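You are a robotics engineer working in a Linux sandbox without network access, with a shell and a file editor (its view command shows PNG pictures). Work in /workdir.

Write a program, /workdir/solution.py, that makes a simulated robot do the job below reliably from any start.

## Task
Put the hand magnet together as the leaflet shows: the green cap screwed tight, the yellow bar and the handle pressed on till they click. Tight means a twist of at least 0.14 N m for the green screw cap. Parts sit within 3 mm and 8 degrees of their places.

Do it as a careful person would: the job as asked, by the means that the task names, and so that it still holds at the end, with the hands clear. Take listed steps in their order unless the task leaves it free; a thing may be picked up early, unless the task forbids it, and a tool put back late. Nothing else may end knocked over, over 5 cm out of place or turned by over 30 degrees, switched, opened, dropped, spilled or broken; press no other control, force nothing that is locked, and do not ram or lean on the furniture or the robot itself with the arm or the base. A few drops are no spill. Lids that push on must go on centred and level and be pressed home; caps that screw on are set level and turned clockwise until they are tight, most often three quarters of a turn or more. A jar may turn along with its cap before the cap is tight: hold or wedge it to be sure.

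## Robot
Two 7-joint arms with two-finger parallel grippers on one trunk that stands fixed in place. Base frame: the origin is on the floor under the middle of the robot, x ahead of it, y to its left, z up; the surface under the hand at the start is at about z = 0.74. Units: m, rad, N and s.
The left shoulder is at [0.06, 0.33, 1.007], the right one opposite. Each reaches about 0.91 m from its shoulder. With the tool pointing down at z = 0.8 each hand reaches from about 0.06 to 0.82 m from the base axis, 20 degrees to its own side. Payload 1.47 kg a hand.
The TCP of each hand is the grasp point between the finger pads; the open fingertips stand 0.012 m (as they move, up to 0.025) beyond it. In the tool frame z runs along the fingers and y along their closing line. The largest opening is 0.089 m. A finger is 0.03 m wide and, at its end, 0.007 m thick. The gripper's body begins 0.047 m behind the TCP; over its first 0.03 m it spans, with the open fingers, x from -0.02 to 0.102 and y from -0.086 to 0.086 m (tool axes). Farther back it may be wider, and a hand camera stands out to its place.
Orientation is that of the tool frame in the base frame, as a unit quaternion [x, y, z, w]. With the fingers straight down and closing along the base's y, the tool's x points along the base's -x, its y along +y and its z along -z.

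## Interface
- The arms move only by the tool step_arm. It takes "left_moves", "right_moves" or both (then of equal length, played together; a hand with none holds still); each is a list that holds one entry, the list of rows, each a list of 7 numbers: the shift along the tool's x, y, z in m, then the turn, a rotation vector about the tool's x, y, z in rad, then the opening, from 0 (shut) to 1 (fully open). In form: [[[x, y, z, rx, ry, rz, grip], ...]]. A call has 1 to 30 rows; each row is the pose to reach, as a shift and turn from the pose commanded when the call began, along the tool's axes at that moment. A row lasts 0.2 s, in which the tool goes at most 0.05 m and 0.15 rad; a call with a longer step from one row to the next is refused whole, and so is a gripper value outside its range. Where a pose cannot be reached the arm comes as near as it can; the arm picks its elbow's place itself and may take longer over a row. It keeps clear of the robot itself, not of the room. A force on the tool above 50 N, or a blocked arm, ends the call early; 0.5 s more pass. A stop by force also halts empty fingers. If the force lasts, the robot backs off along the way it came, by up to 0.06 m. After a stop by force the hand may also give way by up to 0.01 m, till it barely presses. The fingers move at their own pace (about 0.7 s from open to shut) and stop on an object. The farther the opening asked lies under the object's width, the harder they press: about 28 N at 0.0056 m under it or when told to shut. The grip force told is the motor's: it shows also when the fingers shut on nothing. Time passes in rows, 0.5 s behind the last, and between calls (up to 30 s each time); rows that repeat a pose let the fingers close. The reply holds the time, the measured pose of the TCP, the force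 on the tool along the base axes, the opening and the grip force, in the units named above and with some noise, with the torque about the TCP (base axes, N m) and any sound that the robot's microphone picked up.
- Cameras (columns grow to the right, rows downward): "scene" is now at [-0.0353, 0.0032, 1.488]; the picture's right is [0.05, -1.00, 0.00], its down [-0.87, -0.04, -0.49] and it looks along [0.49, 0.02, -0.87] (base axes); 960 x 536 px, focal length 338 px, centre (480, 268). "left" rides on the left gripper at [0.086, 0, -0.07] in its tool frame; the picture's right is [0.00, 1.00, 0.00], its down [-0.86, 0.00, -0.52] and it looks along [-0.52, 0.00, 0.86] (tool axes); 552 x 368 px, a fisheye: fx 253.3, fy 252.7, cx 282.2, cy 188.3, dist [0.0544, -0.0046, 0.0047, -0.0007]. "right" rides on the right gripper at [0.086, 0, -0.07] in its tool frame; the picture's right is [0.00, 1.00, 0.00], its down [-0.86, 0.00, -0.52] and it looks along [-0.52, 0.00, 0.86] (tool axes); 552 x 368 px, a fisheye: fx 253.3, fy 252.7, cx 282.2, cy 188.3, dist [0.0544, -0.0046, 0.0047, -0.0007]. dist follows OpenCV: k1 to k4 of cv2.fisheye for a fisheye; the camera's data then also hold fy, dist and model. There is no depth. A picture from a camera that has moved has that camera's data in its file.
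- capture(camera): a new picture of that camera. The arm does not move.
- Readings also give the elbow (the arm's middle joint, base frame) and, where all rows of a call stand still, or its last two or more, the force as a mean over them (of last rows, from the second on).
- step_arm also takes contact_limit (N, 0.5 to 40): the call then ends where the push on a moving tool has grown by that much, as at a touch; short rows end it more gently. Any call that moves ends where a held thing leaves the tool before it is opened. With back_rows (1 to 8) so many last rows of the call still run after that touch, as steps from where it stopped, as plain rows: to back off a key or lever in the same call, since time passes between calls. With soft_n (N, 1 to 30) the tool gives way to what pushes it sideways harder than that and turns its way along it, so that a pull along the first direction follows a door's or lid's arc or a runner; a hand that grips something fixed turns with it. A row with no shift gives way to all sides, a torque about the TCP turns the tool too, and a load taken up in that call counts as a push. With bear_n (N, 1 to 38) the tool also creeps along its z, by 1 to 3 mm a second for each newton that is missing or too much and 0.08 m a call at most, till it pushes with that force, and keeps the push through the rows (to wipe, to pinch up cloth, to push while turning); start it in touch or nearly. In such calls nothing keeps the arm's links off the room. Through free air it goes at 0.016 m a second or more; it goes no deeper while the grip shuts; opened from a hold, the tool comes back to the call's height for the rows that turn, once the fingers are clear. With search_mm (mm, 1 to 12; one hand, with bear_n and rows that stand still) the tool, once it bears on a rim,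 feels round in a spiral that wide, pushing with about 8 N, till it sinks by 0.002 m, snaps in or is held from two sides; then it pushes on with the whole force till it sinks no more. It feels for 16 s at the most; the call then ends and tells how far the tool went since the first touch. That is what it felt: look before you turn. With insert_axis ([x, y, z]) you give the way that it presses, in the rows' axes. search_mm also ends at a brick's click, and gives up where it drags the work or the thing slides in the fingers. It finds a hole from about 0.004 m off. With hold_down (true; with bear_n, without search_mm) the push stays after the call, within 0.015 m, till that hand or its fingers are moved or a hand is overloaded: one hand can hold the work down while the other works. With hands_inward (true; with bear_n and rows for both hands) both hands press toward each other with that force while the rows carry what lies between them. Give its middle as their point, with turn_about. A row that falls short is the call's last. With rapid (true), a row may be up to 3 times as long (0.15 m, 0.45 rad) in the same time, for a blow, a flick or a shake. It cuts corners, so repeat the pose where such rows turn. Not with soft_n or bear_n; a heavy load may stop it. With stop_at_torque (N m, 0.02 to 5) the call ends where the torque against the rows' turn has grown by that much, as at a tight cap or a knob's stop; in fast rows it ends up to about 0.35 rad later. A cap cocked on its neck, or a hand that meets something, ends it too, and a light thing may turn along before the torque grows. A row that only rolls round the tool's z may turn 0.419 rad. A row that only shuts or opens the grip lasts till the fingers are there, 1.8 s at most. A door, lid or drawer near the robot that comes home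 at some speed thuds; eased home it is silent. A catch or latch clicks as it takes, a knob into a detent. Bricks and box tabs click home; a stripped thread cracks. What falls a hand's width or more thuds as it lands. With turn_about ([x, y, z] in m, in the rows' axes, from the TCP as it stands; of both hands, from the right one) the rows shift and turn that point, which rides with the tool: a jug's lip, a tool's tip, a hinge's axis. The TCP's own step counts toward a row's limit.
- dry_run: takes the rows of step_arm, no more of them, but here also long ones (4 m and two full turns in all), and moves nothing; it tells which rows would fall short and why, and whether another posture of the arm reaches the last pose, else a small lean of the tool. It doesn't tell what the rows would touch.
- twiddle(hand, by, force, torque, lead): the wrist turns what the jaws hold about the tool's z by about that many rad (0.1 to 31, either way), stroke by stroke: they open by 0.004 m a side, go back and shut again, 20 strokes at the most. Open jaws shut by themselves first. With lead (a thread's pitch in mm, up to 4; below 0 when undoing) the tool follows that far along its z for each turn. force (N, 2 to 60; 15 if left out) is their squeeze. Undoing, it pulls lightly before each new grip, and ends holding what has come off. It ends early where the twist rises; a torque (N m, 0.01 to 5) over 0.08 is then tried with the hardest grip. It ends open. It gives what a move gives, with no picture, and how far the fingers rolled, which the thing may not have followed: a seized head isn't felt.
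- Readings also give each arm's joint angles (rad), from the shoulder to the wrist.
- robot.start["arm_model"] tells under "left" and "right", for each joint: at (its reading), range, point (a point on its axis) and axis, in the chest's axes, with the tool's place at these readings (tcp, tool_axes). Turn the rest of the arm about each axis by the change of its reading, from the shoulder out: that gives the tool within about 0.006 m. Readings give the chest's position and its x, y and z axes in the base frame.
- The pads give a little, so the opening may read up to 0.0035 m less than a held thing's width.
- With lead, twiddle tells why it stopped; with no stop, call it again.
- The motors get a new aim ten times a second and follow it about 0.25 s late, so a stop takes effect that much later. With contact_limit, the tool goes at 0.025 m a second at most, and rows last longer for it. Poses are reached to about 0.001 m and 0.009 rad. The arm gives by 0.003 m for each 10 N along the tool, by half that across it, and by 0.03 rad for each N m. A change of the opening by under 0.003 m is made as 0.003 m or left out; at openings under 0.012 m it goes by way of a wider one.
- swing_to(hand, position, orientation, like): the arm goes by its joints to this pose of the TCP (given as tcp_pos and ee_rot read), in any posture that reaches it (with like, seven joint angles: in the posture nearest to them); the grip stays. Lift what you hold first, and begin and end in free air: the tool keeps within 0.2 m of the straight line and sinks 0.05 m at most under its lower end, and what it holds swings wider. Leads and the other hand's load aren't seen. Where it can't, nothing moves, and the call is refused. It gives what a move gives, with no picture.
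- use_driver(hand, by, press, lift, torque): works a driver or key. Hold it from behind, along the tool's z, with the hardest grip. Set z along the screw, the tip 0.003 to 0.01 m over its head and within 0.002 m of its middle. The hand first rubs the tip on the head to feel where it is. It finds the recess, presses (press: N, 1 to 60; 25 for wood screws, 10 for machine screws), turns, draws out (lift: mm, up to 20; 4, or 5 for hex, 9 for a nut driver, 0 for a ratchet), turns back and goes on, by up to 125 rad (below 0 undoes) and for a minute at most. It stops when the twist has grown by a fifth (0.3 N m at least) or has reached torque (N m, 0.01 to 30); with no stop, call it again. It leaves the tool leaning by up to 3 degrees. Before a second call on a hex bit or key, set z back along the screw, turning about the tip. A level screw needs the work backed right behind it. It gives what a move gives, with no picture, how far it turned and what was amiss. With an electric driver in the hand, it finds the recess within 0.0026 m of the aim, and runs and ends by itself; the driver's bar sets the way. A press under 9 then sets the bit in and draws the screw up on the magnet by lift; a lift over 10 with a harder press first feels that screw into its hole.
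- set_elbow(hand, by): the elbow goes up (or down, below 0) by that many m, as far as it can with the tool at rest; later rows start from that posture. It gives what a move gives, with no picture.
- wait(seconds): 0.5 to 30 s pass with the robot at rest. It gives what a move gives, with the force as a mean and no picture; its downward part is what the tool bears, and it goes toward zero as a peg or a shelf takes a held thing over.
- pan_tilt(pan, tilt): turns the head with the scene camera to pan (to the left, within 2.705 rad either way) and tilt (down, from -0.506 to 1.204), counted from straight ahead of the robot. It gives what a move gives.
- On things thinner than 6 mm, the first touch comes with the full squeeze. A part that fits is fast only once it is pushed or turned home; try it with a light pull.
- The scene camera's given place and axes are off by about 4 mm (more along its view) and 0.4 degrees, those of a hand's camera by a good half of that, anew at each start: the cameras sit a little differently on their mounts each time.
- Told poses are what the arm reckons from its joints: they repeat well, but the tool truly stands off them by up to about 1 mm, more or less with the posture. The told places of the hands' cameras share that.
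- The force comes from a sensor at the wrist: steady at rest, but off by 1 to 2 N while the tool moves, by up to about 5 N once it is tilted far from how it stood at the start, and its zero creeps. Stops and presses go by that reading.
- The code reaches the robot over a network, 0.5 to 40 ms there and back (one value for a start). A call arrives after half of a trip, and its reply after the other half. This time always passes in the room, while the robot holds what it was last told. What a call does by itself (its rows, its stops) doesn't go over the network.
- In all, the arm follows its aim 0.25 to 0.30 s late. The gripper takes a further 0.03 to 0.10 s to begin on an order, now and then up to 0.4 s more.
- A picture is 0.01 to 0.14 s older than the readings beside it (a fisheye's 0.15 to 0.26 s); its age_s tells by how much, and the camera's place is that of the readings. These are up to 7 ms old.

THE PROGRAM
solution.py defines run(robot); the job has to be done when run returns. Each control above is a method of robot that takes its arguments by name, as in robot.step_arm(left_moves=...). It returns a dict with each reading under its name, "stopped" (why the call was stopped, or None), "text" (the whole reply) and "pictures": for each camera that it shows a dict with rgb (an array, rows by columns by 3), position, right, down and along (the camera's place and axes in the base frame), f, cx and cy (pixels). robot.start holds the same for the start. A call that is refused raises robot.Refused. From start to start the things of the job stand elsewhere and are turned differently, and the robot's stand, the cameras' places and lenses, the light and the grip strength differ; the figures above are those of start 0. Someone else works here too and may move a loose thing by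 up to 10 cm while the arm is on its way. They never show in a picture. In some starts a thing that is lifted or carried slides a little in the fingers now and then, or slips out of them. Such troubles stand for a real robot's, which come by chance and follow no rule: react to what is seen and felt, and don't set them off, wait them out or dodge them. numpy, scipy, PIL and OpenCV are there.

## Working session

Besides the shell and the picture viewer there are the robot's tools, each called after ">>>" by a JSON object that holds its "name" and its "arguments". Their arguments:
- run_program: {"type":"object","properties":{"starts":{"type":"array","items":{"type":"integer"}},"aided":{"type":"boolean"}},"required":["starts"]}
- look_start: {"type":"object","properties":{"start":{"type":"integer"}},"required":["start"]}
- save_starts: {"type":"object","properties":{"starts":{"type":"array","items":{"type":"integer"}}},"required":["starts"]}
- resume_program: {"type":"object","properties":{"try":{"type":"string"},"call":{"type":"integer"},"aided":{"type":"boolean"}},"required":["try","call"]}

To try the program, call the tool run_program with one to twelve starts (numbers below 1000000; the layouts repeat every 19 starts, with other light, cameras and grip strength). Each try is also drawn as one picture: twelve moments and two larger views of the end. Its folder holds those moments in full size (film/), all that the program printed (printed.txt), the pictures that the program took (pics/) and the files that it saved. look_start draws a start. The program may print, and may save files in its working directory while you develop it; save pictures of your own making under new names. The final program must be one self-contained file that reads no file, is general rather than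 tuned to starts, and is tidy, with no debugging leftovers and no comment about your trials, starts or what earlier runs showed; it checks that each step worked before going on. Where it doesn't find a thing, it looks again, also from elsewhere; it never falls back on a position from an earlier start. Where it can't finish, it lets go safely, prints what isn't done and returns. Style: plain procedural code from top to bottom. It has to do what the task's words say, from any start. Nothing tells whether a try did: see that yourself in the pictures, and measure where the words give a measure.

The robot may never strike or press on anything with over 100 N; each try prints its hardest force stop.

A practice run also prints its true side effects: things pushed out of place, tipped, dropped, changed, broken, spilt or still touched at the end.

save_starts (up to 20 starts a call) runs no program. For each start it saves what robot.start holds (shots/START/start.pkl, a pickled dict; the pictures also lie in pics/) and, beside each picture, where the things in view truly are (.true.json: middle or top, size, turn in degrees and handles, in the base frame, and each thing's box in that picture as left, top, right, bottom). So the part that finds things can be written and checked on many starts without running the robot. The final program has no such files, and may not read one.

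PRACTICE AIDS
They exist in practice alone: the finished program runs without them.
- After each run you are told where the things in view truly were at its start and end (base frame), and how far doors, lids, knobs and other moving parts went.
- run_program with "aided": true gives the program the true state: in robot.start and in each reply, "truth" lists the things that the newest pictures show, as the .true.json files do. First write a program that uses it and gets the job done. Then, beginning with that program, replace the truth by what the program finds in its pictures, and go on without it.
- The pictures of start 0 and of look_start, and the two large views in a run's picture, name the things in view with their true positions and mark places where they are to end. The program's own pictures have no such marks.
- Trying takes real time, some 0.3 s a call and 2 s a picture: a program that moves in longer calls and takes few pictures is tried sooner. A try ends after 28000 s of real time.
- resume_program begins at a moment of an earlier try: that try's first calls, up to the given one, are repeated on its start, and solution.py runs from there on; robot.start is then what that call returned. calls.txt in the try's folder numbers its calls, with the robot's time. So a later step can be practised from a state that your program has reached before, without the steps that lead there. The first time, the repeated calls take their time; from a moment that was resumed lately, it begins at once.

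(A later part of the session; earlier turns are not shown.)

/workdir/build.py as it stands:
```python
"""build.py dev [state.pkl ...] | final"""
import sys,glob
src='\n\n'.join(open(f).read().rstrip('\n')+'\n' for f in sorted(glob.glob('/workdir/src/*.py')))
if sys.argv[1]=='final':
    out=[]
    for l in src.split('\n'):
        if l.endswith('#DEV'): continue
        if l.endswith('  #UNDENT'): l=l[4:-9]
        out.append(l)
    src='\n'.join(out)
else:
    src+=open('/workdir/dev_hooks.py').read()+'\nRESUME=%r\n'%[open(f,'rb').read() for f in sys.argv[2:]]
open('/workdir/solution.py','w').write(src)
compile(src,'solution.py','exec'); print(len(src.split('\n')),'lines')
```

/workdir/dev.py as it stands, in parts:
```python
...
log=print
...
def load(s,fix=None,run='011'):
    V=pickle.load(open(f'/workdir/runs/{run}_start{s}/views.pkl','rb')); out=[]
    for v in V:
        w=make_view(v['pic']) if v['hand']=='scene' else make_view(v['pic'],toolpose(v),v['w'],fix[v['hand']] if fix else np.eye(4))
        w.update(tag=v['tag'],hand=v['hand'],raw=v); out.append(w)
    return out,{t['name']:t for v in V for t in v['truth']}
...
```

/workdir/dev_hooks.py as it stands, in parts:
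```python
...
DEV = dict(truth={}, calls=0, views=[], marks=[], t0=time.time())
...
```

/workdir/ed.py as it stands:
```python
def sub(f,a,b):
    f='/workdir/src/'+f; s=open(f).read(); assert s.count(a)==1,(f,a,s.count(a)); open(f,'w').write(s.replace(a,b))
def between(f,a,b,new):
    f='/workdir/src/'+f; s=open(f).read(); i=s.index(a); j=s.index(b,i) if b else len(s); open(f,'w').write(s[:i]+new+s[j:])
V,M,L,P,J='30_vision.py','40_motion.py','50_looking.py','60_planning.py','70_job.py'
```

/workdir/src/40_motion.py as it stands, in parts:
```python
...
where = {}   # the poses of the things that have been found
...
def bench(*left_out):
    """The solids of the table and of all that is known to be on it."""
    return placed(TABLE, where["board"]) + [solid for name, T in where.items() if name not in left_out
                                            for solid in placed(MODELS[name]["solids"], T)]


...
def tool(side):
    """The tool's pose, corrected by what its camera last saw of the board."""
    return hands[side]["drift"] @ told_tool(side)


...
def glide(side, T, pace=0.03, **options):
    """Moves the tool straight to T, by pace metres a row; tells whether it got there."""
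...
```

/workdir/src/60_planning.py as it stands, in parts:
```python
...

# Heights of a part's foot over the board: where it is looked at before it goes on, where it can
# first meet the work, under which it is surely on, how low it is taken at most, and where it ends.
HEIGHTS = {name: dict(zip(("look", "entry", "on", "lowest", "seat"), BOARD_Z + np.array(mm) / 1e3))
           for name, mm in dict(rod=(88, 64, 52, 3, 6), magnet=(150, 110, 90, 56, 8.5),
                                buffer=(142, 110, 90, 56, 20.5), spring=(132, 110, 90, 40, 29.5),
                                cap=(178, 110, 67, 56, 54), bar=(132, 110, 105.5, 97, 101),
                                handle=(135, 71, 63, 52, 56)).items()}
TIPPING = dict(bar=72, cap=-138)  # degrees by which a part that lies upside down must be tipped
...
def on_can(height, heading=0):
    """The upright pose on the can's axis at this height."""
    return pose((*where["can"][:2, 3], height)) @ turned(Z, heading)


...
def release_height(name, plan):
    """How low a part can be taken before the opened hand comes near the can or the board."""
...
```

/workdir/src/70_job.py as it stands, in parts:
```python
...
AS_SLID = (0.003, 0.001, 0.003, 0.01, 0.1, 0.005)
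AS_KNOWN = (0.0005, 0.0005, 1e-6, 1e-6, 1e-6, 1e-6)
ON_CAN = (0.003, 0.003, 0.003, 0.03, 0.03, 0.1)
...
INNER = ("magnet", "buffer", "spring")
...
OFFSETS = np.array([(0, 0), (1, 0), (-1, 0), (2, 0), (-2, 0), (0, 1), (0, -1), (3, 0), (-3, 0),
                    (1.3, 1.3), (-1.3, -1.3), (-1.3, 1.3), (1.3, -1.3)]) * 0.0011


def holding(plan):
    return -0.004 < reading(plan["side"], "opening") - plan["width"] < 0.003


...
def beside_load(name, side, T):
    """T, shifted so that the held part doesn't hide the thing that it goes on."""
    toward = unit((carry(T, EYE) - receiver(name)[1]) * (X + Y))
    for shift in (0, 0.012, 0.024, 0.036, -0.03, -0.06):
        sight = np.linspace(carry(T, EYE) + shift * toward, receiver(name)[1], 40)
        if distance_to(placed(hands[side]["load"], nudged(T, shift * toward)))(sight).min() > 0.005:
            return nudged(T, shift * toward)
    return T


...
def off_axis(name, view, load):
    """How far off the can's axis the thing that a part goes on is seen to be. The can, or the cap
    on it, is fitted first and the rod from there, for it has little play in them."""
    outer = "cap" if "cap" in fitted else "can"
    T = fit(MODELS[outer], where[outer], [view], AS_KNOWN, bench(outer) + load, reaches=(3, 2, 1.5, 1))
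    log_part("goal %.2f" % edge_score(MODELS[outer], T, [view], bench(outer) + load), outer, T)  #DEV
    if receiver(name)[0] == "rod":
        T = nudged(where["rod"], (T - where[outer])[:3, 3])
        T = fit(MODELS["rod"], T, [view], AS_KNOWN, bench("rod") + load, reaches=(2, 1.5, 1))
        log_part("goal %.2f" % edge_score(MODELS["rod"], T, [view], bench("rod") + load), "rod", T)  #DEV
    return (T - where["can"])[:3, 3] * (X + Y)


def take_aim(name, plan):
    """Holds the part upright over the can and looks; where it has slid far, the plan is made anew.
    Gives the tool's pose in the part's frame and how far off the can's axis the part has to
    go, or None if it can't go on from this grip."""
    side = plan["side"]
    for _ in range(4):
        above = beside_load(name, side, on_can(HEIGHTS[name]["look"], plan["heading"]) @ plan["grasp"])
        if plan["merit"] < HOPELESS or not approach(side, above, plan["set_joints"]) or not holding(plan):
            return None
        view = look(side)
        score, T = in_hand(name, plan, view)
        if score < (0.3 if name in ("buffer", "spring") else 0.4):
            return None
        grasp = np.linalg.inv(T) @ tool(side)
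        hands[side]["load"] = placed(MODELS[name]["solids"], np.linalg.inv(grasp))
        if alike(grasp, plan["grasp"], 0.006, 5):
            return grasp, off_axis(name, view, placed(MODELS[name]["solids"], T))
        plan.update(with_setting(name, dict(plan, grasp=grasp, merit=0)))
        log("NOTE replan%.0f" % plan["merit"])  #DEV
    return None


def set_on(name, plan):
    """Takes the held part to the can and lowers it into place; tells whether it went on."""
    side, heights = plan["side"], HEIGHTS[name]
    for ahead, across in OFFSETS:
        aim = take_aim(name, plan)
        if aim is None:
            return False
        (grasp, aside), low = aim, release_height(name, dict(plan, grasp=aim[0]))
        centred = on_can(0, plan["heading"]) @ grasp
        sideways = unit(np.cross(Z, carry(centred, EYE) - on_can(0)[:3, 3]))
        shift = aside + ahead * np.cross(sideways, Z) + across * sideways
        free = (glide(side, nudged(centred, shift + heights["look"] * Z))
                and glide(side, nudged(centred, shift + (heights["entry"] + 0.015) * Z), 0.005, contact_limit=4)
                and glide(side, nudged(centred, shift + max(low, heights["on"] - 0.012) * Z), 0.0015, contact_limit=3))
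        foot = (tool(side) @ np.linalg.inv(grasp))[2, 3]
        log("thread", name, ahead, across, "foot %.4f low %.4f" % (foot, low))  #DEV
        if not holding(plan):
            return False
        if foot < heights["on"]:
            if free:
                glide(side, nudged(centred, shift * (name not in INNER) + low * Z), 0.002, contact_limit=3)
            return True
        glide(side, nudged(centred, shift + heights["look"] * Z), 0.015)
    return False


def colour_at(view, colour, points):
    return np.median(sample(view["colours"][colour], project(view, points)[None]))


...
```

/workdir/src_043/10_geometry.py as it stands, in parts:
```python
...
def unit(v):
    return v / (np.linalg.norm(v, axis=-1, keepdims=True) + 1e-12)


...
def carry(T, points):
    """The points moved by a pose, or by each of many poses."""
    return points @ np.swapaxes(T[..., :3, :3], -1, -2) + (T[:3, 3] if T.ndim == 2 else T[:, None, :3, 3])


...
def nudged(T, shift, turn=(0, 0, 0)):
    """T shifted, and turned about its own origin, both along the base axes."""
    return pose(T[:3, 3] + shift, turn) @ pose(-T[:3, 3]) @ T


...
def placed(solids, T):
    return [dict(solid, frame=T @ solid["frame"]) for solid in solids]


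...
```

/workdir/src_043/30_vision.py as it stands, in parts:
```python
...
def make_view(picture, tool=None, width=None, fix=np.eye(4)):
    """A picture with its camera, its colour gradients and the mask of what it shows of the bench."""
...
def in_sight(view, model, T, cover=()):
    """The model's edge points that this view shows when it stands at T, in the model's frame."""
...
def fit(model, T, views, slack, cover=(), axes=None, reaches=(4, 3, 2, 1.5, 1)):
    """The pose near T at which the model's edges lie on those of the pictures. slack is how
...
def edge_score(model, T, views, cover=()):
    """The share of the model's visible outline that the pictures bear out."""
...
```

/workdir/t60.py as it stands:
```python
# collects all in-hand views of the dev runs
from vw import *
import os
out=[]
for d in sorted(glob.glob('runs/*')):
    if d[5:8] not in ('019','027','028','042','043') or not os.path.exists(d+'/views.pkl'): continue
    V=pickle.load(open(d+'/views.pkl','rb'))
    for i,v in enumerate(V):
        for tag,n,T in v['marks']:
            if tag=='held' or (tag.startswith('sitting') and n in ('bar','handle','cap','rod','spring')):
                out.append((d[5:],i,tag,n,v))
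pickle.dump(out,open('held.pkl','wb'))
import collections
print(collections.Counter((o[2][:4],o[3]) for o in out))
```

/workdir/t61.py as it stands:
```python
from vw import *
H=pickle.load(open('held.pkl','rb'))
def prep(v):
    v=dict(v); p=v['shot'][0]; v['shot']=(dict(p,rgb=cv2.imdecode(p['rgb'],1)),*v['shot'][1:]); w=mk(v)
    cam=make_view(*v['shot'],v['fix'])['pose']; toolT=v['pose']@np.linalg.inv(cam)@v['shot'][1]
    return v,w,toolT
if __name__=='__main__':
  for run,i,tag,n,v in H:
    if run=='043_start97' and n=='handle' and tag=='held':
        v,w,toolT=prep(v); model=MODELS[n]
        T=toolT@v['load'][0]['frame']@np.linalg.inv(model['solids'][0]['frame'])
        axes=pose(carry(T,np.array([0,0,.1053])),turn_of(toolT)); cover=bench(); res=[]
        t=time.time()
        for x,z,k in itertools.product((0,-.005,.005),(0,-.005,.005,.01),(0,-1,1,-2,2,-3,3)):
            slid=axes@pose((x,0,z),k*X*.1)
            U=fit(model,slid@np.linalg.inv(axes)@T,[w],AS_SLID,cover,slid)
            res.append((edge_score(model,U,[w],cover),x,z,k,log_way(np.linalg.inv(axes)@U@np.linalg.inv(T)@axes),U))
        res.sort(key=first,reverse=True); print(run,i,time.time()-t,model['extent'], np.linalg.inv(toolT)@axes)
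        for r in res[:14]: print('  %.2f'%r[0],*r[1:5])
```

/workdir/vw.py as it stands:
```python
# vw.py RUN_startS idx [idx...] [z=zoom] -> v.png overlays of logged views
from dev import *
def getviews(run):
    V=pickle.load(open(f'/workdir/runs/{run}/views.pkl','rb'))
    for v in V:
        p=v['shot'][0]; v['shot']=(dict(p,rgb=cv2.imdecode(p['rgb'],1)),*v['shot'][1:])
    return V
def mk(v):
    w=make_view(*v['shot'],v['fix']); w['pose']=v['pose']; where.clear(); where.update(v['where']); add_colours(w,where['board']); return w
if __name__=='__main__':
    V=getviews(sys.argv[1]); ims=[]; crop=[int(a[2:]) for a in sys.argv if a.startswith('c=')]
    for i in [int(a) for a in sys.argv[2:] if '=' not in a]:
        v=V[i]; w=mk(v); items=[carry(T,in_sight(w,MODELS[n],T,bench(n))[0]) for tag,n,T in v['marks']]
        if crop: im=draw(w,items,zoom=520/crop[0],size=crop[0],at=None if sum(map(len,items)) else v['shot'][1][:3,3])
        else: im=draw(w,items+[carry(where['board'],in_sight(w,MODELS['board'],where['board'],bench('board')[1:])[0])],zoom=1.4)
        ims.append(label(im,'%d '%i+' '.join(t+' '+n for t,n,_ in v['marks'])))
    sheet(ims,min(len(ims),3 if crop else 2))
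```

>>> {"name": "resume_program", "arguments": {"try": "044_start99", "call": 331, "aided": true}}

```text
start 99: the program ran to its end; ended at 595 s after 23 calls; force stops 0; side effects: hm handle is still touched; picture: runs/045_start99/film.png
truly, at the start (base frame, m): brass pull rod middle [0.464, -0.089, 0.801], turned 161.0 degrees; ring magnet middle [0.386, 0.029, 0.754], turned -62.0 degrees; buffer ring middle [0.355, 0.213, 0.744], turned 175.0 degrees; return spring middle [0.519, -0.059, 0.765], turned 54.0 degrees; green screw cap middle [0.569, -0.176, 0.757], turned -117.0 degrees; yellow release bar middle [0.375, -0.127, 0.748], turned 87.0 degrees; bow handle middle [0.489, 0.14, 0.77], turned 89.0 degrees; magnet can middle [0.54, 0.03, 0.782], turned -90.0 degrees; magnet work board middle [0.51, 0.03, 0.754], turned -90.0 degrees
truly, at the end (base frame, m): brass pull rod middle [0.547, 0.02, 0.826], turned 170.0 degrees; ring magnet middle [0.55, 0.012, 0.784], turned -8.0 degrees; buffer ring middle [0.549, 0.014, 0.794], turned 162.0 degrees; return spring middle [0.547, 0.019, 0.814], turned 61.0 degrees; green screw cap middle [0.547, 0.02, 0.83], turned -121.0 degrees; yellow release bar middle [0.543, 0.03, 0.878], turned 90.0 degrees; bow handle middle [0.538, 0.036, 0.947], turned 105.0 degrees; magnet can middle [0.549, 0.014, 0.801], turned -89.0 degrees; magnet work board middle [0.512, 0.032, 0.754], turned -90.0 degrees; hand magnet leaflet middle [0.771, 0.106, 0.873], turned -92.0 degrees
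start [0.5226, 0.0279, 0.9191] [-0.4, 0.1, 0.0] [-0.01, -0.06, -0.02] 0.0175
     green screw cap [0.543, 0.032, 0.811] 0 -122.0
     yellow release bar [0.543, 0.033, 0.86] 0 90.0
     bow handle [0.537, 0.036, 0.876] 0 105.0
     magnet can [0.543, 0.032, 0.782] 0 -90.0
up0 [0.5227, 0.0281, 0.9288] [-0.2, 0.3, -1.3] [0.04, -0.11, -0.03] 0.0175
     green screw cap [0.543, 0.032, 0.811] 0 -122.0
     yellow release bar [0.543, 0.033, 0.86] 0 90.0
     bow handle [0.537, 0.036, 0.886] 0 105.0
     magnet can [0.543, 0.032, 0.782] 0 -90.0
up1 [0.5227, 0.0281, 0.9387] [-0.3, 0.3, -1.0] [0.03, -0.07, -0.03] 0.0175
     green screw cap [0.543, 0.032, 0.811] 0 -122.0
     yellow release bar [0.543, 0.033, 0.86] 0 90.0
     bow handle [0.537, 0.036, 0.896] 0 105.0
     magnet can [0.543, 0.032, 0.782] 0 -90.0
up2 [0.5225, 0.0281, 0.9491] [-0.5, 0.4, -2.5] [0.08, -0.01, -0.02] 0.0175
     green screw cap [0.543, 0.032, 0.811] 0 -122.0
     yellow release bar [0.542, 0.033, 0.86] 1 89.0
     bow handle [0.537, 0.036, 0.906] 0 105.0
     magnet can [0.543, 0.032, 0.782] 0 -90.0
up3 [0.522, 0.0285, 0.959] [-0.6, 0.6, -4.0] [0.12, -0.01, -0.01] 0.0175
     green screw cap [0.542, 0.032, 0.82] 1 -121.0
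     yellow release bar [0.542, 0.033, 0.87] 2 90.0
     bow handle [0.536, 0.037, 0.916] 1 105.0
     magnet can [0.542, 0.031, 0.791] 1 -89.0
up4 [0.5228, 0.0282, 0.9703] [-0.5, 0.1, -1.6] [0.03, -0.07, -0.01] 0.0179
     green screw cap [0.546, 0.024, 0.829] 11 -121.0
     yellow release bar [0.543, 0.032, 0.878] 11 89.0
     bow handle [0.537, 0.036, 0.927] 0 105.0
     magnet can [0.548, 0.019, 0.801] 11 -89.0
up5 [0.5221, 0.0282, 0.9789] [-0.5, 0.0, -3.7] [0.08, -0.02, -0.01] 0.0179
     green screw cap [0.547, 0.019, 0.836] 17 -122.0
     yellow release bar [0.542, 0.032, 0.884] 17 89.0
     bow handle [0.537, 0.036, 0.936] 0 105.0
     magnet can [0.55, 0.01, 0.808] 17 -90.0
up6 [0.5232, 0.0281, 0.9905] [-0.4, 0.1, -1.0] [0.03, -0.08, -0.02] 0.0179
     green screw cap [0.547, 0.02, 0.83] 12 -121.0
     yellow release bar [0.543, 0.03, 0.878] 12 90.0
     bow handle [0.538, 0.036, 0.947] 1 105.0
     magnet can [0.549, 0.014, 0.801] 12 -89.0
```

```bash
cd /workdir; grep "^  view\|^=====\|^PLAN" runs/044_start99/log.txt | cut -c1-110 | head -68
```

```text
  view 0 left drift [-0.27 -0.3  -0.53] [-0.03 -0.15  0.05] board 0.65 n 426
  view 1 left drift [-0.04  0.31  0.15] [-0.09  0.04  0.04] board 0.66 n 582
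  view 2 left drift [0.32 0.25 0.3 ] [-0.07  0.01  0.01] board 0.60 n 307
  view 3 left drift [0.23 0.54 0.21] [-0.16  0.11 -0.04] board 0.68 n 600
  view 4 right drift [ 0.5   1.49 -0.08] [-0.04 -0.31  0.06] board 0.69 n 654
  view 5 right drift [0.8  1.63 0.25] [-0.08 -0.18  0.07] board 0.69 n 242
  view 6 right drift [0.5  1.54 0.28] [-0.13 -0.28  0.04] board 0.71 n 573
  view 7 right drift [0.57 1.33 0.1 ] [-0.08 -0.31  0.02] board 0.67 n 403
===== rod after call 36 real 225s
PLAN rod right merit 21.7 pick lean 0 place lean 0 cam up -0.00 heading 405 open 0.024 depth 12.0 aside 0.0 ho
  view 8 right drift [0.93 2.13 0.36] [-0.14 -0.2   0.07] board 0.73 n 310
  view 9 right drift [0.59 2.55 0.67] [-0.1  -0.21  0.1 ] board 0.72 n 267
  view 10 right drift [0.24 1.97 0.72] [-0.17 -0.25 -0.  ] board 0.67 n 456
  view 11 right drift [1.1  1.85 1.46] [-0.06 -0.22 -0.07] board 0.70 n 505
===== magnet after call 61 real 282s
PLAN magnet left merit 19.5 pick lean 12 place lean 15 cam up -0.26 heading 315 open 0.054 depth 4.5 aside 0.0
  view 12 left drift [-0.    1.43 -0.08] [-0.19 -0.12  0.02] board 0.70 n 201
  view 13 left drift [0.21 1.59 0.18] [-0.04 -0.07 -0.02] board 0.67 n 113
  view 14 left drift [0.46 0.68 1.07] [-0.04  0.13  0.01] board 0.71 n 430
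  view 15 left drift [0.77 0.52 0.43] [-0.07  0.27 -0.01] board 0.73 n 566
===== buffer after call 89 real 336s
PLAN buffer left merit 19.8 pick lean 0 place lean 0 cam up -0.00 heading 180 open 0.044 depth 4.4 aside 0.0 h
  view 16 left drift [0.79 0.66 0.18] [ 0.05  0.04 -0.  ] board 0.62 n 105
  view 17 left drift [0.98 0.49 0.51] [ 0.09  0.02 -0.03] board 0.64 n 82
  view 18 left drift [0.8  1.21 0.2 ] [-0.15  0.2  -0.01] board 0.71 n 546
  view 19 left drift [0.95 0.72 0.49] [-0.08  0.3   0.  ] board 0.72 n 570
===== spring after call 114 real 376s
PLAN spring right merit 21.0 pick lean 0 place lean 0 cam up -0.00 heading 300 open 0.031 depth 12.0 aside 0.0
  view 20 right drift [0.43 2.49 1.27] [-0.03 -0.25  0.09] board 0.73 n 303
  view 21 right drift [0.46 2.94 0.91] [-0.12 -0.08  0.01] board 0.70 n 236
  view 22 right drift [1.02 1.58 1.57] [-0.04 -0.2  -0.06] board 0.69 n 466
  view 23 right drift [0.96 1.74 1.63] [-0.05 -0.21 -0.04] board 0.70 n 506
===== cap after call 143 real 429s
PLAN cap right merit 21.6 pick lean 0 place lean 0 cam up -0.00 heading 195 open 0.069 depth 7.3 aside 0.0 hol
  view 24 right drift [1.07 2.32 0.56] [ 0.01 -0.15  0.1 ] board 0.73 n 181
  view 25 right drift [0.79 2.83 0.85] [-0.1  -0.14  0.11] board 0.66 n 105
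  view 26 right drift [1.72 1.07 1.32] [-0.08 -0.1  -0.09] board 0.62 n 490
  view 27 right drift [0.26 1.83 1.02] [-0.09 -0.34  0.03] board 0.76 n 516
  view 28 right drift [0.07 2.03 1.28] [-0.1  -0.34  0.08] board 0.74 n 446
  view 29 right drift [-1.78  0.81  1.27] [-0.09 -0.32  0.04] board 0.74 n 448
===== bar after call 204 real 687s
PLAN bar right merit 19.6 pick lean 15 place lean 75 cam up 0.97 heading 435 open 0.057 depth 4.8 aside 8.0 ho
  view 30 right drift [-1.46  1.79  0.49] [-0.23  0.03  0.14] board 0.69 n 147
  view 31 right drift [-1.48  2.53  0.89] [-0.21  0.13  0.18] board 0.66 n 104
  view 32 right drift [0.55 2.32 1.78] [ 0.23 -0.26  0.22] board 0.65 n 192
  view 33 right drift [-0.81  0.38  1.43] [-0.1  -0.24 -0.01] board 0.71 n 491
  view 34 right drift [-1.01  0.04  0.7 ] [-0.05 -0.11 -0.04] board 0.70 n 383
  view 35 right drift [-1.24  0.33  0.53] [-0.14 -0.21  0.06] board 0.72 n 356
===== handle after call 253 real 777s
PLAN handle left merit 15.2 pick lean 12 place lean 90 cam up 0.00 heading -999 open 0.027 depth 12.0 aside -0
  view 36 left drift [-1.27 -1.58  0.3 ] [-0.01  0.15  0.07] board 0.74 n 269
  view 37 left drift [-1.08 -1.35  0.23] [-0.02  0.15  0.01] board 0.74 n 215
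  view 38 left drift [-2.19 -1.09 -0.92] [-0.1  -0.13  0.04] board 0.67 n 480
  view 39 left drift [-2.19 -0.87  0.18] [-0.06  0.04 -0.02] board 0.67 n 548
  view 40 left drift [-2.05 -1.35 -0.15] [0.03 0.06 0.02] board 0.68 n 391
  view 41 left drift [-2.53 -0.97  0.18] [-0.06  0.   -0.03] board 0.73 n 761
PLAN handle right merit 19.2 pick lean 3 place lean 100 cam up 0.00 heading 105 open 0.033 depth 7.2 aside 0.0
  view 42 right drift [-1.75  1.44  1.23] [-0.01 -0.13  0.1 ] board 0.70 n 261
  view 43 right drift [-1.73  1.8   1.46] [-0.   -0.16  0.05] board 0.73 n 216
  view 44 right drift [1.   0.7  1.13] [-0.16 -0.07  0.18] board 0.59 n 55
  view 45 right drift [1.06 0.83 1.22] [-0.19 -0.07  0.21] board 0.54 n 56
  view 46 right drift [1.11 0.76 1.28] [-0.17 -0.08  0.2 ] board 0.52 n 57
  view 47 right drift [1.16 0.72 1.34] [-0.16 -0.08  0.18] board 0.53 n 56
  view 48 right drift [0.95 0.51 1.12] [-0.12 -0.07  0.13] board 0.32 n 57
  view 49 right drift [0.77 0.95 0.91] [-0.22 -0.05  0.24] board 0.34 n 57
  view 50 right drift [0.52 1.14 0.6 ] [-0.26 -0.04  0.29] board 0.35 n 56
  view 51 right drift [0.66 1.24 0.76] [-0.28 -0.04  0.32] board 0.40 n 57
  view 52 right drift [-0.14  0.72 -0.17] [-0.16  0.01  0.18] board 0.23 n 57
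```

```bash
cd /workdir && sed -i "s/'042','043')/'042','043','044')/" t60.py && export OMP_NUM_THREADS=1 && python t60.py && cat > t66.py <<'EOF'
from t61 import *
import re
name=sys.argv[1]; outer='cap' if name in('handle','bar') else 'can'
logs={}
for run,i,tag,n,v in H:
    if tag=='held' and n==name and run[:3] in('027','042','043','044'):
        L=logs.setdefault(run,open(f'runs/{run}/log.txt').read().split('\n'))
        k=[j for j,l in enumerate(L) if l.startswith('  view %d '%i)][0]
        nxt=[l for l in L[k+1:k+14] if l.startswith(('thread','  view'))]
        if not nxt or not nxt[0].startswith('thread'): continue
        w_=nxt[0].split(); 
        if run=='044_start99' and i>47: continue
        held=[T for t,m,T in v['marks'] if t=='held'][0]; goal=[T for t,m,T in v['marks'] if t.startswith('goal') and m==outer]
        if not goal: continue
        v,w,toolT=prep(v); load=placed(MODELS[n]['solids'],held); cover=bench(outer)+load
        T=fit(MODELS[outer],where[outer],[w],(.002,.002,1e-6,1e-6,1e-6,1e-6),cover,reaches=(6,4,3,2,1.5,1))
        c=unit((w['pose'][:3,3]-where['can'][:3,3])*(X+Y)); s=np.cross(Z,c); d=(T-goal[0])[:3,3]*1e3
        print(run,i,'tried',w_[2],w_[3],'OK ' if float(w_[5])<HEIGHTS[name]['on'] else 'miss','old %.2f new %.2f n %d'%(edge_score(MODELS[outer],goal[0],[w],cover),edge_score(MODELS[outer],T,[w],cover),len(in_sight(w,MODELS[outer],T,cover)[0])),'new-old ahead %.1f across %.1f'%(d@c,d@s))
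EOF
python t66.py handle
```

```text
Counter({('held', 'magnet'): 151, ('held', 'handle'): 132, ('held', 'bar'): 103, ('held', 'cap'): 80, ('held', 'spring'): 72, ('held', 'rod'): 69, ('sitt', 'rod'): 68, ('sitt', 'cap'): 65, ('held', 'buffer'): 62, ('sitt', 'spring'): 58, ('sitt', 'bar'): 58, ('sitt', 'handle'): 57})
027_start57 38 tried 0.0 0.0 miss old 0.45 new 0.45 n 11 new-old ahead 0.2 across -0.1
027_start57 39 tried 0.0 0.0 miss old 0.41 new 0.41 n 9 new-old ahead 0.0 across -0.1
027_start57 40 tried 0.0011 0.0 OK  old 0.37 new 0.36 n 10 new-old ahead 0.4 across -0.2
027_start58 63 tried 0.0 0.0 miss old 0.33 new 0.55 n 19 new-old ahead 0.6 across 0.9
027_start58 64 tried 0.0 0.0 miss old 0.33 new 0.53 n 17 new-old ahead 0.5 across 0.9
027_start58 65 tried 0.0011 0.0 miss old 0.34 new 0.51 n 17 new-old ahead 0.4 across 0.9
027_start58 66 tried -0.0011 0.0 OK  old 0.38 new 0.54 n 18 new-old ahead 0.6 across 0.7
027_start59 38 tried 0.0 0.0 OK  old 0.39 new 0.43 n 14 new-old ahead -0.4 across -0.0
027_start60 44 tried 0.0 0.0 OK  old 0.67 new 0.67 n 73 new-old ahead -0.1 across 0.0
027_start61 38 tried 0.0 0.0 miss old 0.54 new 0.54 n 15 new-old ahead 0.0 across -0.0
027_start61 39 tried 0.0 0.0 miss old 0.57 new 0.58 n 17 new-old ahead -0.0 across -0.1
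027_start61 40 tried 0.0011 0.0 miss old 0.57 new 0.57 n 17 new-old ahead 0.0 across -0.1
027_start61 41 tried -0.0011 0.0 OK  old 0.57 new 0.57 n 17 new-old ahead 0.0 across -0.0
027_start62 45 tried 0.0 0.0 OK  old 0.62 new 0.66 n 49 new-old ahead -0.8 across 0.1
027_start63 38 tried 0.0 0.0 OK  old 0.67 new 0.67 n 76 new-old ahead -0.0 across 0.0
027_start64 49 tried 0.0 0.0 OK  old 0.37 new 0.37 n 8 new-old ahead 0.0 across -0.0
027_start65 58 tried 0.0 0.0 OK  old 0.65 new 0.65 n 59 new-old ahead -0.1 across -0.1
027_start66 44 tried 0.0 0.0 OK  old 0.39 new 0.41 n 15 new-old ahead 0.4 across 0.1
027_start67 40 tried 0.0 0.0 miss old 0.34 new 0.30 n 12 new-old ahead 1.0 across -0.4
027_start67 41 tried 0.0 0.0 miss old 0.41 new 0.40 n 15 new-old ahead 0.5 across -0.2
027_start67 42 tried 0.0011 0.0 OK  old 0.40 new 0.39 n 13 new-old ahead 0.3 across -0.0
027_start68 45 tried 0.0 0.0 OK  old 0.69 new 0.69 n 76 new-old ahead -0.2 across 0.0
042_start81 57 tried 0.0 0.0 OK  old 0.63 new 0.64 n 67 new-old ahead -0.2 across 0.0
042_start82 40 tried 0.0 0.0 OK  old 0.67 new 0.67 n 63 new-old ahead -0.0 across 0.0
042_start84 46 tried 0.0 0.0 OK  old 0.67 new 0.67 n 55 new-old ahead 0.1 across -0.0
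042_start85 38 tried 0.0 0.0 OK  old 0.16 new 0.18 n 7 new-old ahead 1.8 across 2.4
042_start86 38 tried 0.0 0.0 OK  old 0.44 new 0.47 n 13 new-old ahead 0.3 across -0.1
042_start87 38 tried 0.0 0.0 miss old 0.62 new 0.62 n 57 new-old ahead -0.2 across 0.0
042_start87 39 tried 0.0 0.0 miss old 0.64 new 0.63 n 59 new-old ahead -0.3 across 0.0
042_start87 40 tried 0.0011 0.0 OK  old 0.59 new 0.61 n 61 new-old ahead -0.2 across 0.0
042_start88 54 tried 0.0 0.0 miss old 0.50 new 0.51 n 13 new-old ahead -0.2 across 0.0
042_start88 55 tried 0.0 0.0 miss old 0.40 new 0.42 n 11 new-old ahead -0.1 across 0.5
042_start88 56 tried 0.0011 0.0 OK  old 0.43 new 0.44 n 10 new-old ahead -0.1 across 0.3
042_start89 57 tried 0.0 0.0 OK  old 0.14 new 0.14 n 3 new-old ahead 0.2 across -0.1
042_start90 53 tried 0.0 0.0 OK  old 0.43 new 0.43 n 12 new-old ahead 0.0 across -0.0
042_start91 42 tried 0.0 0.0 OK  old 0.42 new 0.43 n 11 new-old ahead -0.2 across 0.1
042_start92 44 tried 0.0 0.0 OK  old 0.51 new 0.54 n 17 new-old ahead 0.5 across -0.0
043_start100 58 tried 0.0 0.0 OK  old 0.59 new 0.61 n 26 new-old ahead -0.5 across -0.1
043_start101 41 tried 0.0 0.0 miss old 0.64 new 0.65 n 89 new-old ahead -0.3 across -0.1
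043_start101 42 tried 0.0011 0.0 OK  old 0.63 new 0.63 n 89 new-old ahead -0.3 across -0.1
043_start102 44 tried 0.0 0.0 OK  old 0.33 new 0.35 n 6 new-old ahead 0.1 across 0.2
043_start83 43 tried 0.0 0.0 OK  old 0.30 new 0.40 n 9 new-old ahead 0.0 across 0.7
043_start90 38 tried 0.0 0.0 OK  old 0.38 new 0.39 n 14 new-old ahead -0.0 across 0.4
043_start93 49 tried 0.0 0.0 OK  old 0.60 new 0.61 n 90 new-old ahead -0.3 across -0.1
043_start94 57 tried 0.0 0.0 OK  old 0.35 new 0.49 n 12 new-old ahead -1.0 across 0.0
043_start95 39 tried 0.0 0.0 OK  old 0.43 new 0.44 n 10 new-old ahead 0.3 across -0.2
043_start96 57 tried 0.0 0.0 OK  old 0.59 new 0.61 n 19 new-old ahead -0.3 across -0.1
043_start97 39 tried 0.0 0.0 OK  old 0.72 new 0.71 n 49 new-old ahead -0.2 across 0.0
043_start98 38 tried 0.0 0.0 OK  old 0.62 new 0.62 n 72 new-old ahead 0.1 across 0.0
044_start101 57 tried 0.0 0.0 miss old 0.58 new 0.61 n 17 new-old ahead -0.3 across -0.1
044_start101 58 tried 0.0011 0.0 miss old 0.56 new 0.58 n 15 new-old ahead -0.2 across -0.1
044_start101 59 tried -0.0011 0.0 OK  old 0.56 new 0.58 n 15 new-old ahead -0.2 across -0.1
044_start103 50 tried 0.0 0.0 OK  old 0.67 new 0.68 n 51 new-old ahead -0.0 across 0.0
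044_start104 45 tried 0.0 0.0 miss old 0.68 new 0.68 n 77 new-old ahead 0.1 across -0.1
044_start104 46 tried 0.0011 0.0 OK  old 0.68 new 0.68 n 75 new-old ahead 0.1 across -0.1
044_start105 51 tried 0.0 0.0 OK  old 0.66 new 0.66 n 34 new-old ahead -0.0 across 0.1
044_start106 51 tried 0.0 0.0 OK  old 0.72 new 0.72 n 100 new-old ahead -0.1 across 0.1
044_start107 53 tried 0.0 0.0 OK  old 0.63 new 0.65 n 21 new-old ahead -0.4 across 0.0
044_start108 44 tried 0.0 0.0 miss old 0.21 new 0.36 n 8 new-old ahead -0.3 across 1.5
044_start108 45 tried 0.0011 0.0 OK  old 0.38 new 0.37 n 11 new-old ahead 0.2 across 0.4
044_start109 38 tried 0.0 0.0 OK  old 0.26 new 0.30 n 7 new-old ahead -0.3 across 0.6
044_start110 39 tried 0.0 0.0 OK  old 0.46 new 0.49 n 13 new-old ahead -0.2 across 0.3
044_start97 49 tried 0.0 0.0 OK  old 0.24 new 0.41 n 9 new-old ahead -1.2 across 0.0
044_start98 50 tried 0.0 0.0 OK  old 0.59 new 0.63 n 22 new-old ahead -0.2 across 0.3
044_start99 44 tried 0.0 0.0 miss old 0.28 new 0.56 n 16 new-old ahead -1.7 across 1.5
044_start99 45 tried 0.0011 0.0 miss old 0.30 new 0.59 n 18 new-old ahead -1.5 across 1.2
044_start99 46 tried -0.0011 0.0 miss old 0.35 new 0.60 n 19 new-old ahead -1.3 across 0.9
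044_start99 47 tried 0.0022 0.0 miss old 0.33 new 0.59 n 18 new-old ahead -1.4 across 1.2
```

```bash
cd /workdir && export OMP_NUM_THREADS=1; (for n in bar rod magnet; do python t66.py $n > o_$n.txt; done & for n in buffer spring cap; do python t66.py $n > o_$n.txt; done; wait); for n in bar rod magnet buffer spring cap; do echo "== $n: $(wc -l < o_$n.txt) views, misses $(grep -c miss o_$n.txt)"; awk '($15*$15+$17*$17)>0.5' o_$n.txt | grep -v 042_start83 | head -12; done
```

```text
== bar: 37 views, misses 13
== rod: 48 views, misses 0
== magnet: 24 views, misses 0
== buffer: 24 views, misses 0
== spring: 25 views, misses 1
== cap: 26 views, misses 2
```

```bash
cd /workdir && cat o_bar.txt | cut -c1-100; grep -h "thread bar" runs/0{27,42}_*/log.txt | awk '{print $3,$4,($6<0.8545?"OK":"miss")}' | sort | uniq -c
```

```text
043_start100 51 tried 0.0 0.0 miss old 0.66 new 0.65 n 25 new-old ahead 0.1 across 0.1
043_start100 52 tried 0.0011 0.0 OK  old 0.64 new 0.64 n 25 new-old ahead 0.0 across 0.1
043_start101 34 tried 0.0 0.0 miss old 0.00 new 0.00 n 0 new-old ahead 0.0 across 0.0
043_start101 35 tried 0.0011 0.0 OK  old 0.00 new 0.00 n 0 new-old ahead 0.0 across 0.0
043_start102 38 tried 0.0 0.0 OK  old 0.68 new 0.68 n 54 new-old ahead -0.1 across 0.0
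043_start83 37 tried 0.0 0.0 OK  old 0.65 new 0.66 n 47 new-old ahead -0.1 across 0.1
043_start90 32 tried 0.0 0.0 OK  old 0.71 new 0.72 n 54 new-old ahead -0.3 across 0.0
043_start93 44 tried 0.0 0.0 miss old 0.67 new 0.67 n 170 new-old ahead 0.0 across -0.0
043_start93 45 tried 0.0011 0.0 OK  old 0.68 new 0.68 n 170 new-old ahead 0.0 across -0.0
043_start94 44 tried 0.0 0.0 miss old 0.61 new 0.61 n 36 new-old ahead 0.1 across 0.1
043_start94 45 tried 0.0011 0.0 miss old 0.61 new 0.62 n 35 new-old ahead 0.1 across 0.1
043_start94 46 tried -0.0011 0.0 miss old 0.60 new 0.60 n 32 new-old ahead 0.0 across 0.2
043_start94 47 tried 0.0022 0.0 miss old 0.61 new 0.61 n 34 new-old ahead 0.1 across 0.1
043_start94 48 tried -0.0022 0.0 miss old 0.61 new 0.61 n 37 new-old ahead 0.1 across 0.1
043_start94 49 tried 0.0 0.0011 miss old 0.62 new 0.63 n 38 new-old ahead 0.1 across 0.1
043_start94 50 tried 0.0 -0.0011 miss old 0.61 new 0.61 n 36 new-old ahead 0.1 across 0.1
043_start94 51 tried 0.0033 0.0 OK  old 0.62 new 0.62 n 37 new-old ahead 0.1 across 0.1
043_start95 32 tried 0.0 0.0 miss old 0.68 new 0.68 n 63 new-old ahead -0.0 across 0.0
043_start95 33 tried 0.0011 0.0 OK  old 0.63 new 0.63 n 58 new-old ahead -0.1 across 0.0
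043_start96 51 tried 0.0 0.0 OK  old 0.65 new 0.65 n 44 new-old ahead -0.3 across -0.0
043_start97 32 tried 0.0 0.0 OK  old 0.65 new 0.66 n 73 new-old ahead -0.2 across 0.1
043_start98 32 tried 0.0 0.0 OK  old 0.55 new 0.56 n 43 new-old ahead 0.1 across 0.0
043_start99 49 tried 0.0 0.0 OK  old 0.54 new 0.54 n 25 new-old ahead -0.2 across 0.1
044_start101 45 tried 0.0 0.0 OK  old 0.66 new 0.67 n 25 new-old ahead -0.3 across -0.0
044_start103 43 tried 0.0 0.0 miss old 0.61 new 0.61 n 38 new-old ahead -0.2 across -0.0
044_start103 44 tried 0.0011 0.0 OK  old 0.59 new 0.59 n 32 new-old ahead -0.1 across -0.1
044_start104 38 tried 0.0 0.0 OK  old 0.51 new 0.61 n 20 new-old ahead -0.1 across -0.7
044_start105 38 tried 0.0 0.0 OK  old 0.69 new 0.69 n 45 new-old ahead -0.1 across 0.1
044_start106 33 tried 0.0 0.0 OK  old 0.46 new 0.47 n 120 new-old ahead -0.1 across 0.1
044_start107 46 tried 0.0 0.0 miss old 0.69 new 0.69 n 49 new-old ahead -0.2 across -0.1
044_start107 47 tried 0.0011 0.0 OK  old 0.68 new 0.69 n 44 new-old ahead -0.2 across -0.1
044_start108 32 tried 0.0 0.0 OK  old 0.69 new 0.70 n 37 new-old ahead -0.2 across 0.0
044_start109 32 tried 0.0 0.0 OK  old 0.68 new 0.69 n 47 new-old ahead -0.3 across 0.0
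044_start110 33 tried 0.0 0.0 OK  old 0.71 new 0.70 n 76 new-old ahead -0.1 across 0.0
044_start97 43 tried 0.0 0.0 OK  old 0.63 new 0.64 n 68 new-old ahead -0.1 across 0.1
044_start98 32 tried 0.0 0.0 OK  old 0.54 new 0.54 n 41 new-old ahead 0.1 across 0.1
044_start99 32 tried 0.0 0.0 OK  old 0.59 new 0.60 n 30 new-old ahead -0.2 across 0.0
      1 -0.0011 0.0 miss
      1 0.0 -0.0011 miss
     17 0.0 0.0 OK
     12 0.0 0.0 miss
      1 0.0 0.0011 miss
      5 0.0011 0.0 OK
      1 0.0011 0.0 miss
      1 0.0022 0.0 OK
```

```bash
cd /workdir && cat > t67.py <<'EOF'
# goal offset seen in the first aiming view of bar/handle with the zero prior and with the last good drift as the prior
from vw import *
import os
res={'handle':[], 'bar':[]}
for d in sorted(glob.glob('runs/*')):
    if d[5:8] not in sys.argv[1:] or not os.path.exists(d+'/views.pkl'): continue
    V=pickle.load(open(d+'/views.pkl','rb')); L=open(d+'/log.txt').read().split('\n')
    N={int(l.split()[1]):int(l.split()[-1]) for l in L if l.startswith('  view')}
    def opened(v):
        p=v['shot'][0]; v=dict(v,shot=(dict(p,rgb=cv2.imdecode(p['rgb'],1)),*v['shot'][1:])); return v,make_view(*v['shot'],v['fix'])
    done=set()
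    for i,v in enumerate(V):
        for tag,n,held in v['marks']:
            if tag=='held' and n in res and n not in done:
                done.add(n)
                j=max(k for k in range(i) if V[k]['side']==v['side'] and N[k]>150)
                u,wu=opened(V[j]); last=u['pose']@np.linalg.inv(wu['pose'])
                v,w=opened(v); where.clear(); where.update(v['where']); board=where['board']
                cover=bench('board')[1:]+placed(v['load'],v['shot'][1]); out=[]
                for D in (np.eye(4),last):
                    seen=fit(MODELS['board'],np.linalg.inv(D)@board,[w],(.001,)*3+(.003,)*3,cover); D2=board@np.linalg.inv(seen)
                    w2=dict(w,pose=D2@w['pose']); c=bench('cap')+placed(MODELS[n]['solids'],D2@w['pose']@np.linalg.inv(v['pose'])@held)
                    T=fit(MODELS['cap'],where['cap'],[w2],(.002,.002,1e-6,1e-6,1e-6,1e-6),c,reaches=(6,4,3,2,1.5,1))
                    out+=[np.linalg.norm((T-where['cap'])[:2,3])*1e3,edge_score(MODELS['board'],board,[w2],cover),carry(D2,v['shot'][1][:3,3])[2]*1e3-v['shot'][1][2,3]*1e3]
                res[n].append(out); print(n,d[5:],N[i],np.array(out),flush=True) if max(out[0],out[3])>1.8 else None
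for n,r in res.items(): print(n,len(r),np.sqrt(np.mean(np.square(r),0)))
EOF
export OMP_NUM_THREADS=1; (python t67.py 027 042 > o1.txt & python t67.py 043 044 > o2.txt; wait); cat o1.txt o2.txt
```

```text
bar 027_start57 173 [ 0.98  0.64 -1.06  2.06  0.64 -0.56]
handle 027_start58 73 [ 3.17  0.49 -1.67  3.35  0.5  -0.85]
handle 027_start62 282 [2.57 0.64 0.92 2.65 0.64 0.76]
bar 027_start65 153 [ 2.33  0.58 -0.7   2.21  0.58 -0.54]
bar 027_start66 150 [ 1.66  0.74 -0.91  2.71  0.73 -0.14]
handle 042_start85 56 [2.88 0.57 0.15 3.07 0.55 1.32]
bar 042_start92 166 [1.87 0.7  0.06 1.64 0.7  0.34]
handle 23 [1.27 0.55 0.83 1.42 0.55 1.12]
bar 23 [0.98 0.67 0.81 1.14 0.67 0.72]
handle 043_start94 193 [ 2.21  0.63 -1.82  1.94  0.63 -1.72]
handle 043_start97 167 [ 1.15  0.47 -0.66  2.34  0.47  0.26]
bar 044_start104 156 [ 2.46  0.74 -0.21  2.58  0.72  0.28]
handle 044_start107 76 [ 1.27  0.52 -2.27  2.67  0.52 -2.03]
handle 044_start108 135 [ 1.82  0.5  -0.34  0.95  0.51  0.68]
handle 044_start110 80 [ 0.88  0.6   0.34  3.08  0.61 -0.51]
handle 044_start97 167 [ 2.11  0.47 -0.98  2.81  0.46  0.28]
handle 044_start99 55 [3.12 0.59 1.13 2.05 0.58 2.77]
handle 23 [1.44 0.56 1.04 1.57 0.56 1.08]
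bar 24 [1.11 0.68 1.11 1.04 0.68 1.04]
```

```bash
cd /workdir && cat > e1.py <<'EOF'
from ed import *
sub(P,'''# Heights of a part's foot over the board: where it is looked at before it goes on, where it can
# first meet the work, under which it is surely on, how low it is taken at most, and where it ends.
''','''# Heights of a part's foot over the board: where it is looked at before it goes on, where it can
# first meet the work, under which it is surely on, how low it is taken at most, and where it ends.
# The handle goes on in two stages, of which "collar" is the first: down past the bar.
''')
sub(P,'''handle=(135, 71, 63, 52, 56)).items()}''','''collar=(135, 121, 92, 80, 80), handle=(80, 71, 63, 52, 56)).items()}''')
sub(J,'''AS_KNOWN = (0.0005''','''AS_SHIFTED = (0.002, 0.002, 1e-6, 1e-6, 1e-6, 1e-6)
AS_KNOWN = (0.0005''')
sub(J,'''    T = fit(MODELS[outer], where[outer], [view], AS_KNOWN, bench(outer) + load, reaches=(3, 2, 1.5, 1))''',
'''    T = fit(MODELS[outer], where[outer], [view], AS_SHIFTED, bench(outer) + load, reaches=(6, 4, 3, 2, 1.5, 1))''')
sub(J,'''def take_aim(name, plan):''','''def take_aim(name, plan, height):''')
sub(J,'''        above = beside_load(name, side, on_can(HEIGHTS[name]["look"], plan["heading"]) @ plan["grasp"])
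''','''        above = beside_load(name, side, on_can(height, plan["heading"]) @ plan["grasp"])
''')
sub(J,'''    for shift in (0, 0.012, 0.024, 0.036, -0.03, -0.06):
''','''    for shift in () if name == "handle" else (0, 0.012, 0.024, 0.036, -0.03, -0.06):
''')
between(J,'def set_on(name, plan):','def colour_at','''def lower(name, plan, heights):
    """Aims the held part and lowers it, a little off the aim after each time that it has met
    the work; tells whether it went on."""
    side = plan["side"]
    for ahead, across in OFFSETS + (BAR_LEAD * (name == "bar"), 0):
        aim = take_aim(name, plan, heights["look"])
        if aim is None:
            return False
        grasp, aside = aim
        low = max(heights["lowest"], release_height(name, dict(plan, grasp=grasp)))
        centred = on_can(0, plan["heading"]) @ grasp
        sideways = unit(np.cross(Z, carry(centred, EYE) - on_can(0)[:3, 3]))
        shift = aside + ahead * np.cross(sideways, Z) + across * sideways
        near = min(heights["look"], heights["entry"] + 0.015)
        free = (glide(side, nudged(centred, shift + heights["look"] * Z))
                and glide(side, nudged(centred, shift + near * Z), 0.005, contact_limit=4)
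                and glide(side, nudged(centred, shift + max(low, heights["on"] - 0.012) * Z), 0.0015, contact_limit=3))
        foot = (tool(side) @ np.linalg.inv(grasp))[2, 3]
        log("thread", name, "%.4f %.4f" % (ahead, across), "foot %.4f low %.4f" % (foot, low), "aside", aside * 1e3)  #DEV
        if not holding(plan):
            return False
        if foot < heights["on"]:
            if free:
                glide(side, nudged(centred, shift * (name not in INNER) + low * Z), 0.002, contact_limit=3)
            plan["grasp"] = grasp
            return True
        glide(side, nudged(centred, shift + heights["look"] * Z), 0.015)
    return False


def set_on(name, plan):
    """Takes the held part to the can and lowers it into place; tells whether it went on."""
    stages = ("collar", name) if name == "handle" else (name,)
    return all(lower(name, plan, HEIGHTS[stage]) for stage in stages)


''')
sub(J,'''(-1.3, 1.3), (1.3, -1.3)]) * 0.0011
''','''(-1.3, 1.3), (1.3, -1.3)]) * 0.0011
BAR_LEAD = 0.0007  # the held bar lies that much farther from the camera than its outline suggests
''')
EOF
python e1.py && python build.py dev runs/044_start{99,101,108,104,97,110}/state_handle.pkl && for s in 99 101 108 104 97 110; do grep "===== handle" runs/044_start$s/log.txt; done
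```

```text
1621 lines
===== handle after call 253 real 777s
===== handle after call 322 real 921s
===== handle after call 257 real 778s
===== handle after call 282 real 796s
===== handle after call 314 real 880s
===== handle after call 259 real 802s
```

>>> {"name": "resume_program", "arguments": {"try": "044_start99", "call": 253, "aided": true}}

```text
start 99: the program ran to its end; ended at 620 s after 109 calls; force stops 0; side effects: none; picture: runs/046_start99/film.png
truly, at the start (base frame, m): brass pull rod middle [0.464, -0.089, 0.801], turned 161.0 degrees; ring magnet middle [0.386, 0.029, 0.754], turned -62.0 degrees; buffer ring middle [0.355, 0.213, 0.744], turned 175.0 degrees; return spring middle [0.519, -0.059, 0.765], turned 54.0 degrees; green screw cap middle [0.569, -0.176, 0.757], turned -117.0 degrees; yellow release bar middle [0.375, -0.127, 0.748], turned 87.0 degrees; bow handle middle [0.489, 0.14, 0.77], turned 89.0 degrees; magnet can middle [0.54, 0.03, 0.782], turned -90.0 degrees; magnet work board middle [0.51, 0.03, 0.754], turned -90.0 degrees
truly, at the end (base frame, m): brass pull rod middle [0.543, 0.032, 0.807], turned 169.0 degrees; green screw cap middle [0.542, 0.031, 0.811], turned -122.0 degrees; yellow release bar middle [0.543, 0.032, 0.86], turned 90.0 degrees; bow handle middle [0.542, 0.032, 0.862], turned 90.0 degrees
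```

>>> {"name": "resume_program", "arguments": {"try": "044_start101", "call": 322, "aided": true}}

```text
start 101: the program ran to its end; ended at 689 s after 81 calls; force stops 0; side effects: none; picture: runs/047_start101/film.png
truly, at the start (base frame, m): brass pull rod middle [0.474, -0.225, 0.801], turned 92.0 degrees; ring magnet middle [0.425, 0.038, 0.755], turned -90.0 degrees; buffer ring middle [0.507, 0.027, 0.753], turned -108.0 degrees; return spring middle [0.534, 0.08, 0.765], turned -98.0 degrees; green screw cap middle [0.547, -0.295, 0.757], turned 121.0 degrees; yellow release bar middle [0.455, -0.094, 0.757], turned 100.0 degrees; bow handle middle [0.437, -0.314, 0.765], turned 4.0 degrees; magnet can middle [0.54, -0.07, 0.782], turned -90.0 degrees; magnet work board middle [0.51, -0.07, 0.754], turned -90.0 degrees; black plastic sleeve middle [0.675, -0.567, 0.761], turned -90.0 degrees
truly, at the end (base frame, m): brass pull rod middle [0.542, -0.069, 0.807], turned 112.0 degrees; ring magnet middle [0.542, -0.069, 0.764], turned -104.0 degrees; buffer ring middle [0.543, -0.069, 0.774], turned -137.0 degrees; return spring middle [0.541, -0.068, 0.795], turned -118.0 degrees; green screw cap middle [0.542, -0.069, 0.811], turned 124.0 degrees; yellow release bar middle [0.542, -0.069, 0.86], turned 90.0 degrees; bow handle middle [0.542, -0.069, 0.862], turned 88.0 degrees
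```

>>> {"name": "resume_program", "arguments": {"try": "044_start108", "call": 257, "aided": true}}

```text
start 108: the program ran to its end; ended at 619 s after 88 calls; force stops 0; side effects: none; picture: runs/048_start108/film.png
truly, at the start (base frame, m): brass pull rod middle [0.441, 0.184, 0.801], turned -70.0 degrees; ring magnet middle [0.461, 0.281, 0.755], turned 88.0 degrees; buffer ring middle [0.469, -0.079, 0.753], turned 177.0 degrees; return spring middle [0.41, 0.261, 0.765], turned 169.0 degrees; green screw cap middle [0.571, -0.2, 0.757], turned 54.0 degrees; yellow release bar middle [0.419, -0.116, 0.757], turned -117.0 degrees; bow handle middle [0.578, -0.053, 0.773], turned 148.0 degrees; magnet can middle [0.54, 0.03, 0.782], turned -90.0 degrees; magnet work board middle [0.51, 0.03, 0.754], turned -90.0 degrees; bright steel tab middle [0.675, -0.431, 0.764], turned -90.0 degrees
truly, at the end (base frame, m): brass pull rod middle [0.542, 0.031, 0.807], turned -78.0 degrees; ring magnet middle [0.543, 0.032, 0.764], turned 73.0 degrees; buffer ring middle [0.542, 0.031, 0.774], turned 178.0 degrees; return spring middle [0.544, 0.031, 0.795], turned 141.0 degrees; green screw cap middle [0.542, 0.032, 0.811], turned 55.0 degrees; yellow release bar middle [0.542, 0.031, 0.86], turned 90.0 degrees; bow handle middle [0.542, 0.032, 0.862], turned 90.0 degrees
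```

>>> {"name": "resume_program", "arguments": {"try": "044_start104", "call": 282, "aided": true}}

```text
start 104: the program ran to its end; ended at 588 s after 48 calls; force stops 0; side effects: none; picture: runs/049_start104/film.png
truly, at the start (base frame, m): brass pull rod middle [0.531, 0.441, 0.751], turned 178.0 degrees; ring magnet middle [0.476, 0.019, 0.755], turned -19.0 degrees; buffer ring middle [0.599, 0.137, 0.753], turned -90.0 degrees; return spring middle [0.386, -0.031, 0.756], turned -40.0 degrees; green screw cap middle [0.621, -0.103, 0.757], turned -114.0 degrees; yellow release bar middle [0.473, -0.057, 0.757], turned 93.0 degrees; bow handle middle [0.441, -0.161, 0.764], turned -34.0 degrees; magnet can middle [0.59, 0.08, 0.782], turned -90.0 degrees; magnet work board middle [0.56, 0.08, 0.754], turned -90.0 degrees
truly, at the end (base frame, m): brass pull rod middle [0.593, 0.082, 0.807], turned 162.0 degrees; ring magnet middle [0.593, 0.082, 0.764], turned -14.0 degrees; buffer ring middle [0.593, 0.082, 0.774], turned 166.0 degrees; return spring middle [0.594, 0.083, 0.795], turned -38.0 degrees; green screw cap middle [0.592, 0.082, 0.811], turned -123.0 degrees; yellow release bar middle [0.593, 0.082, 0.86], turned 90.0 degrees; bow handle middle [0.592, 0.082, 0.862], turned 88.0 degrees
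```

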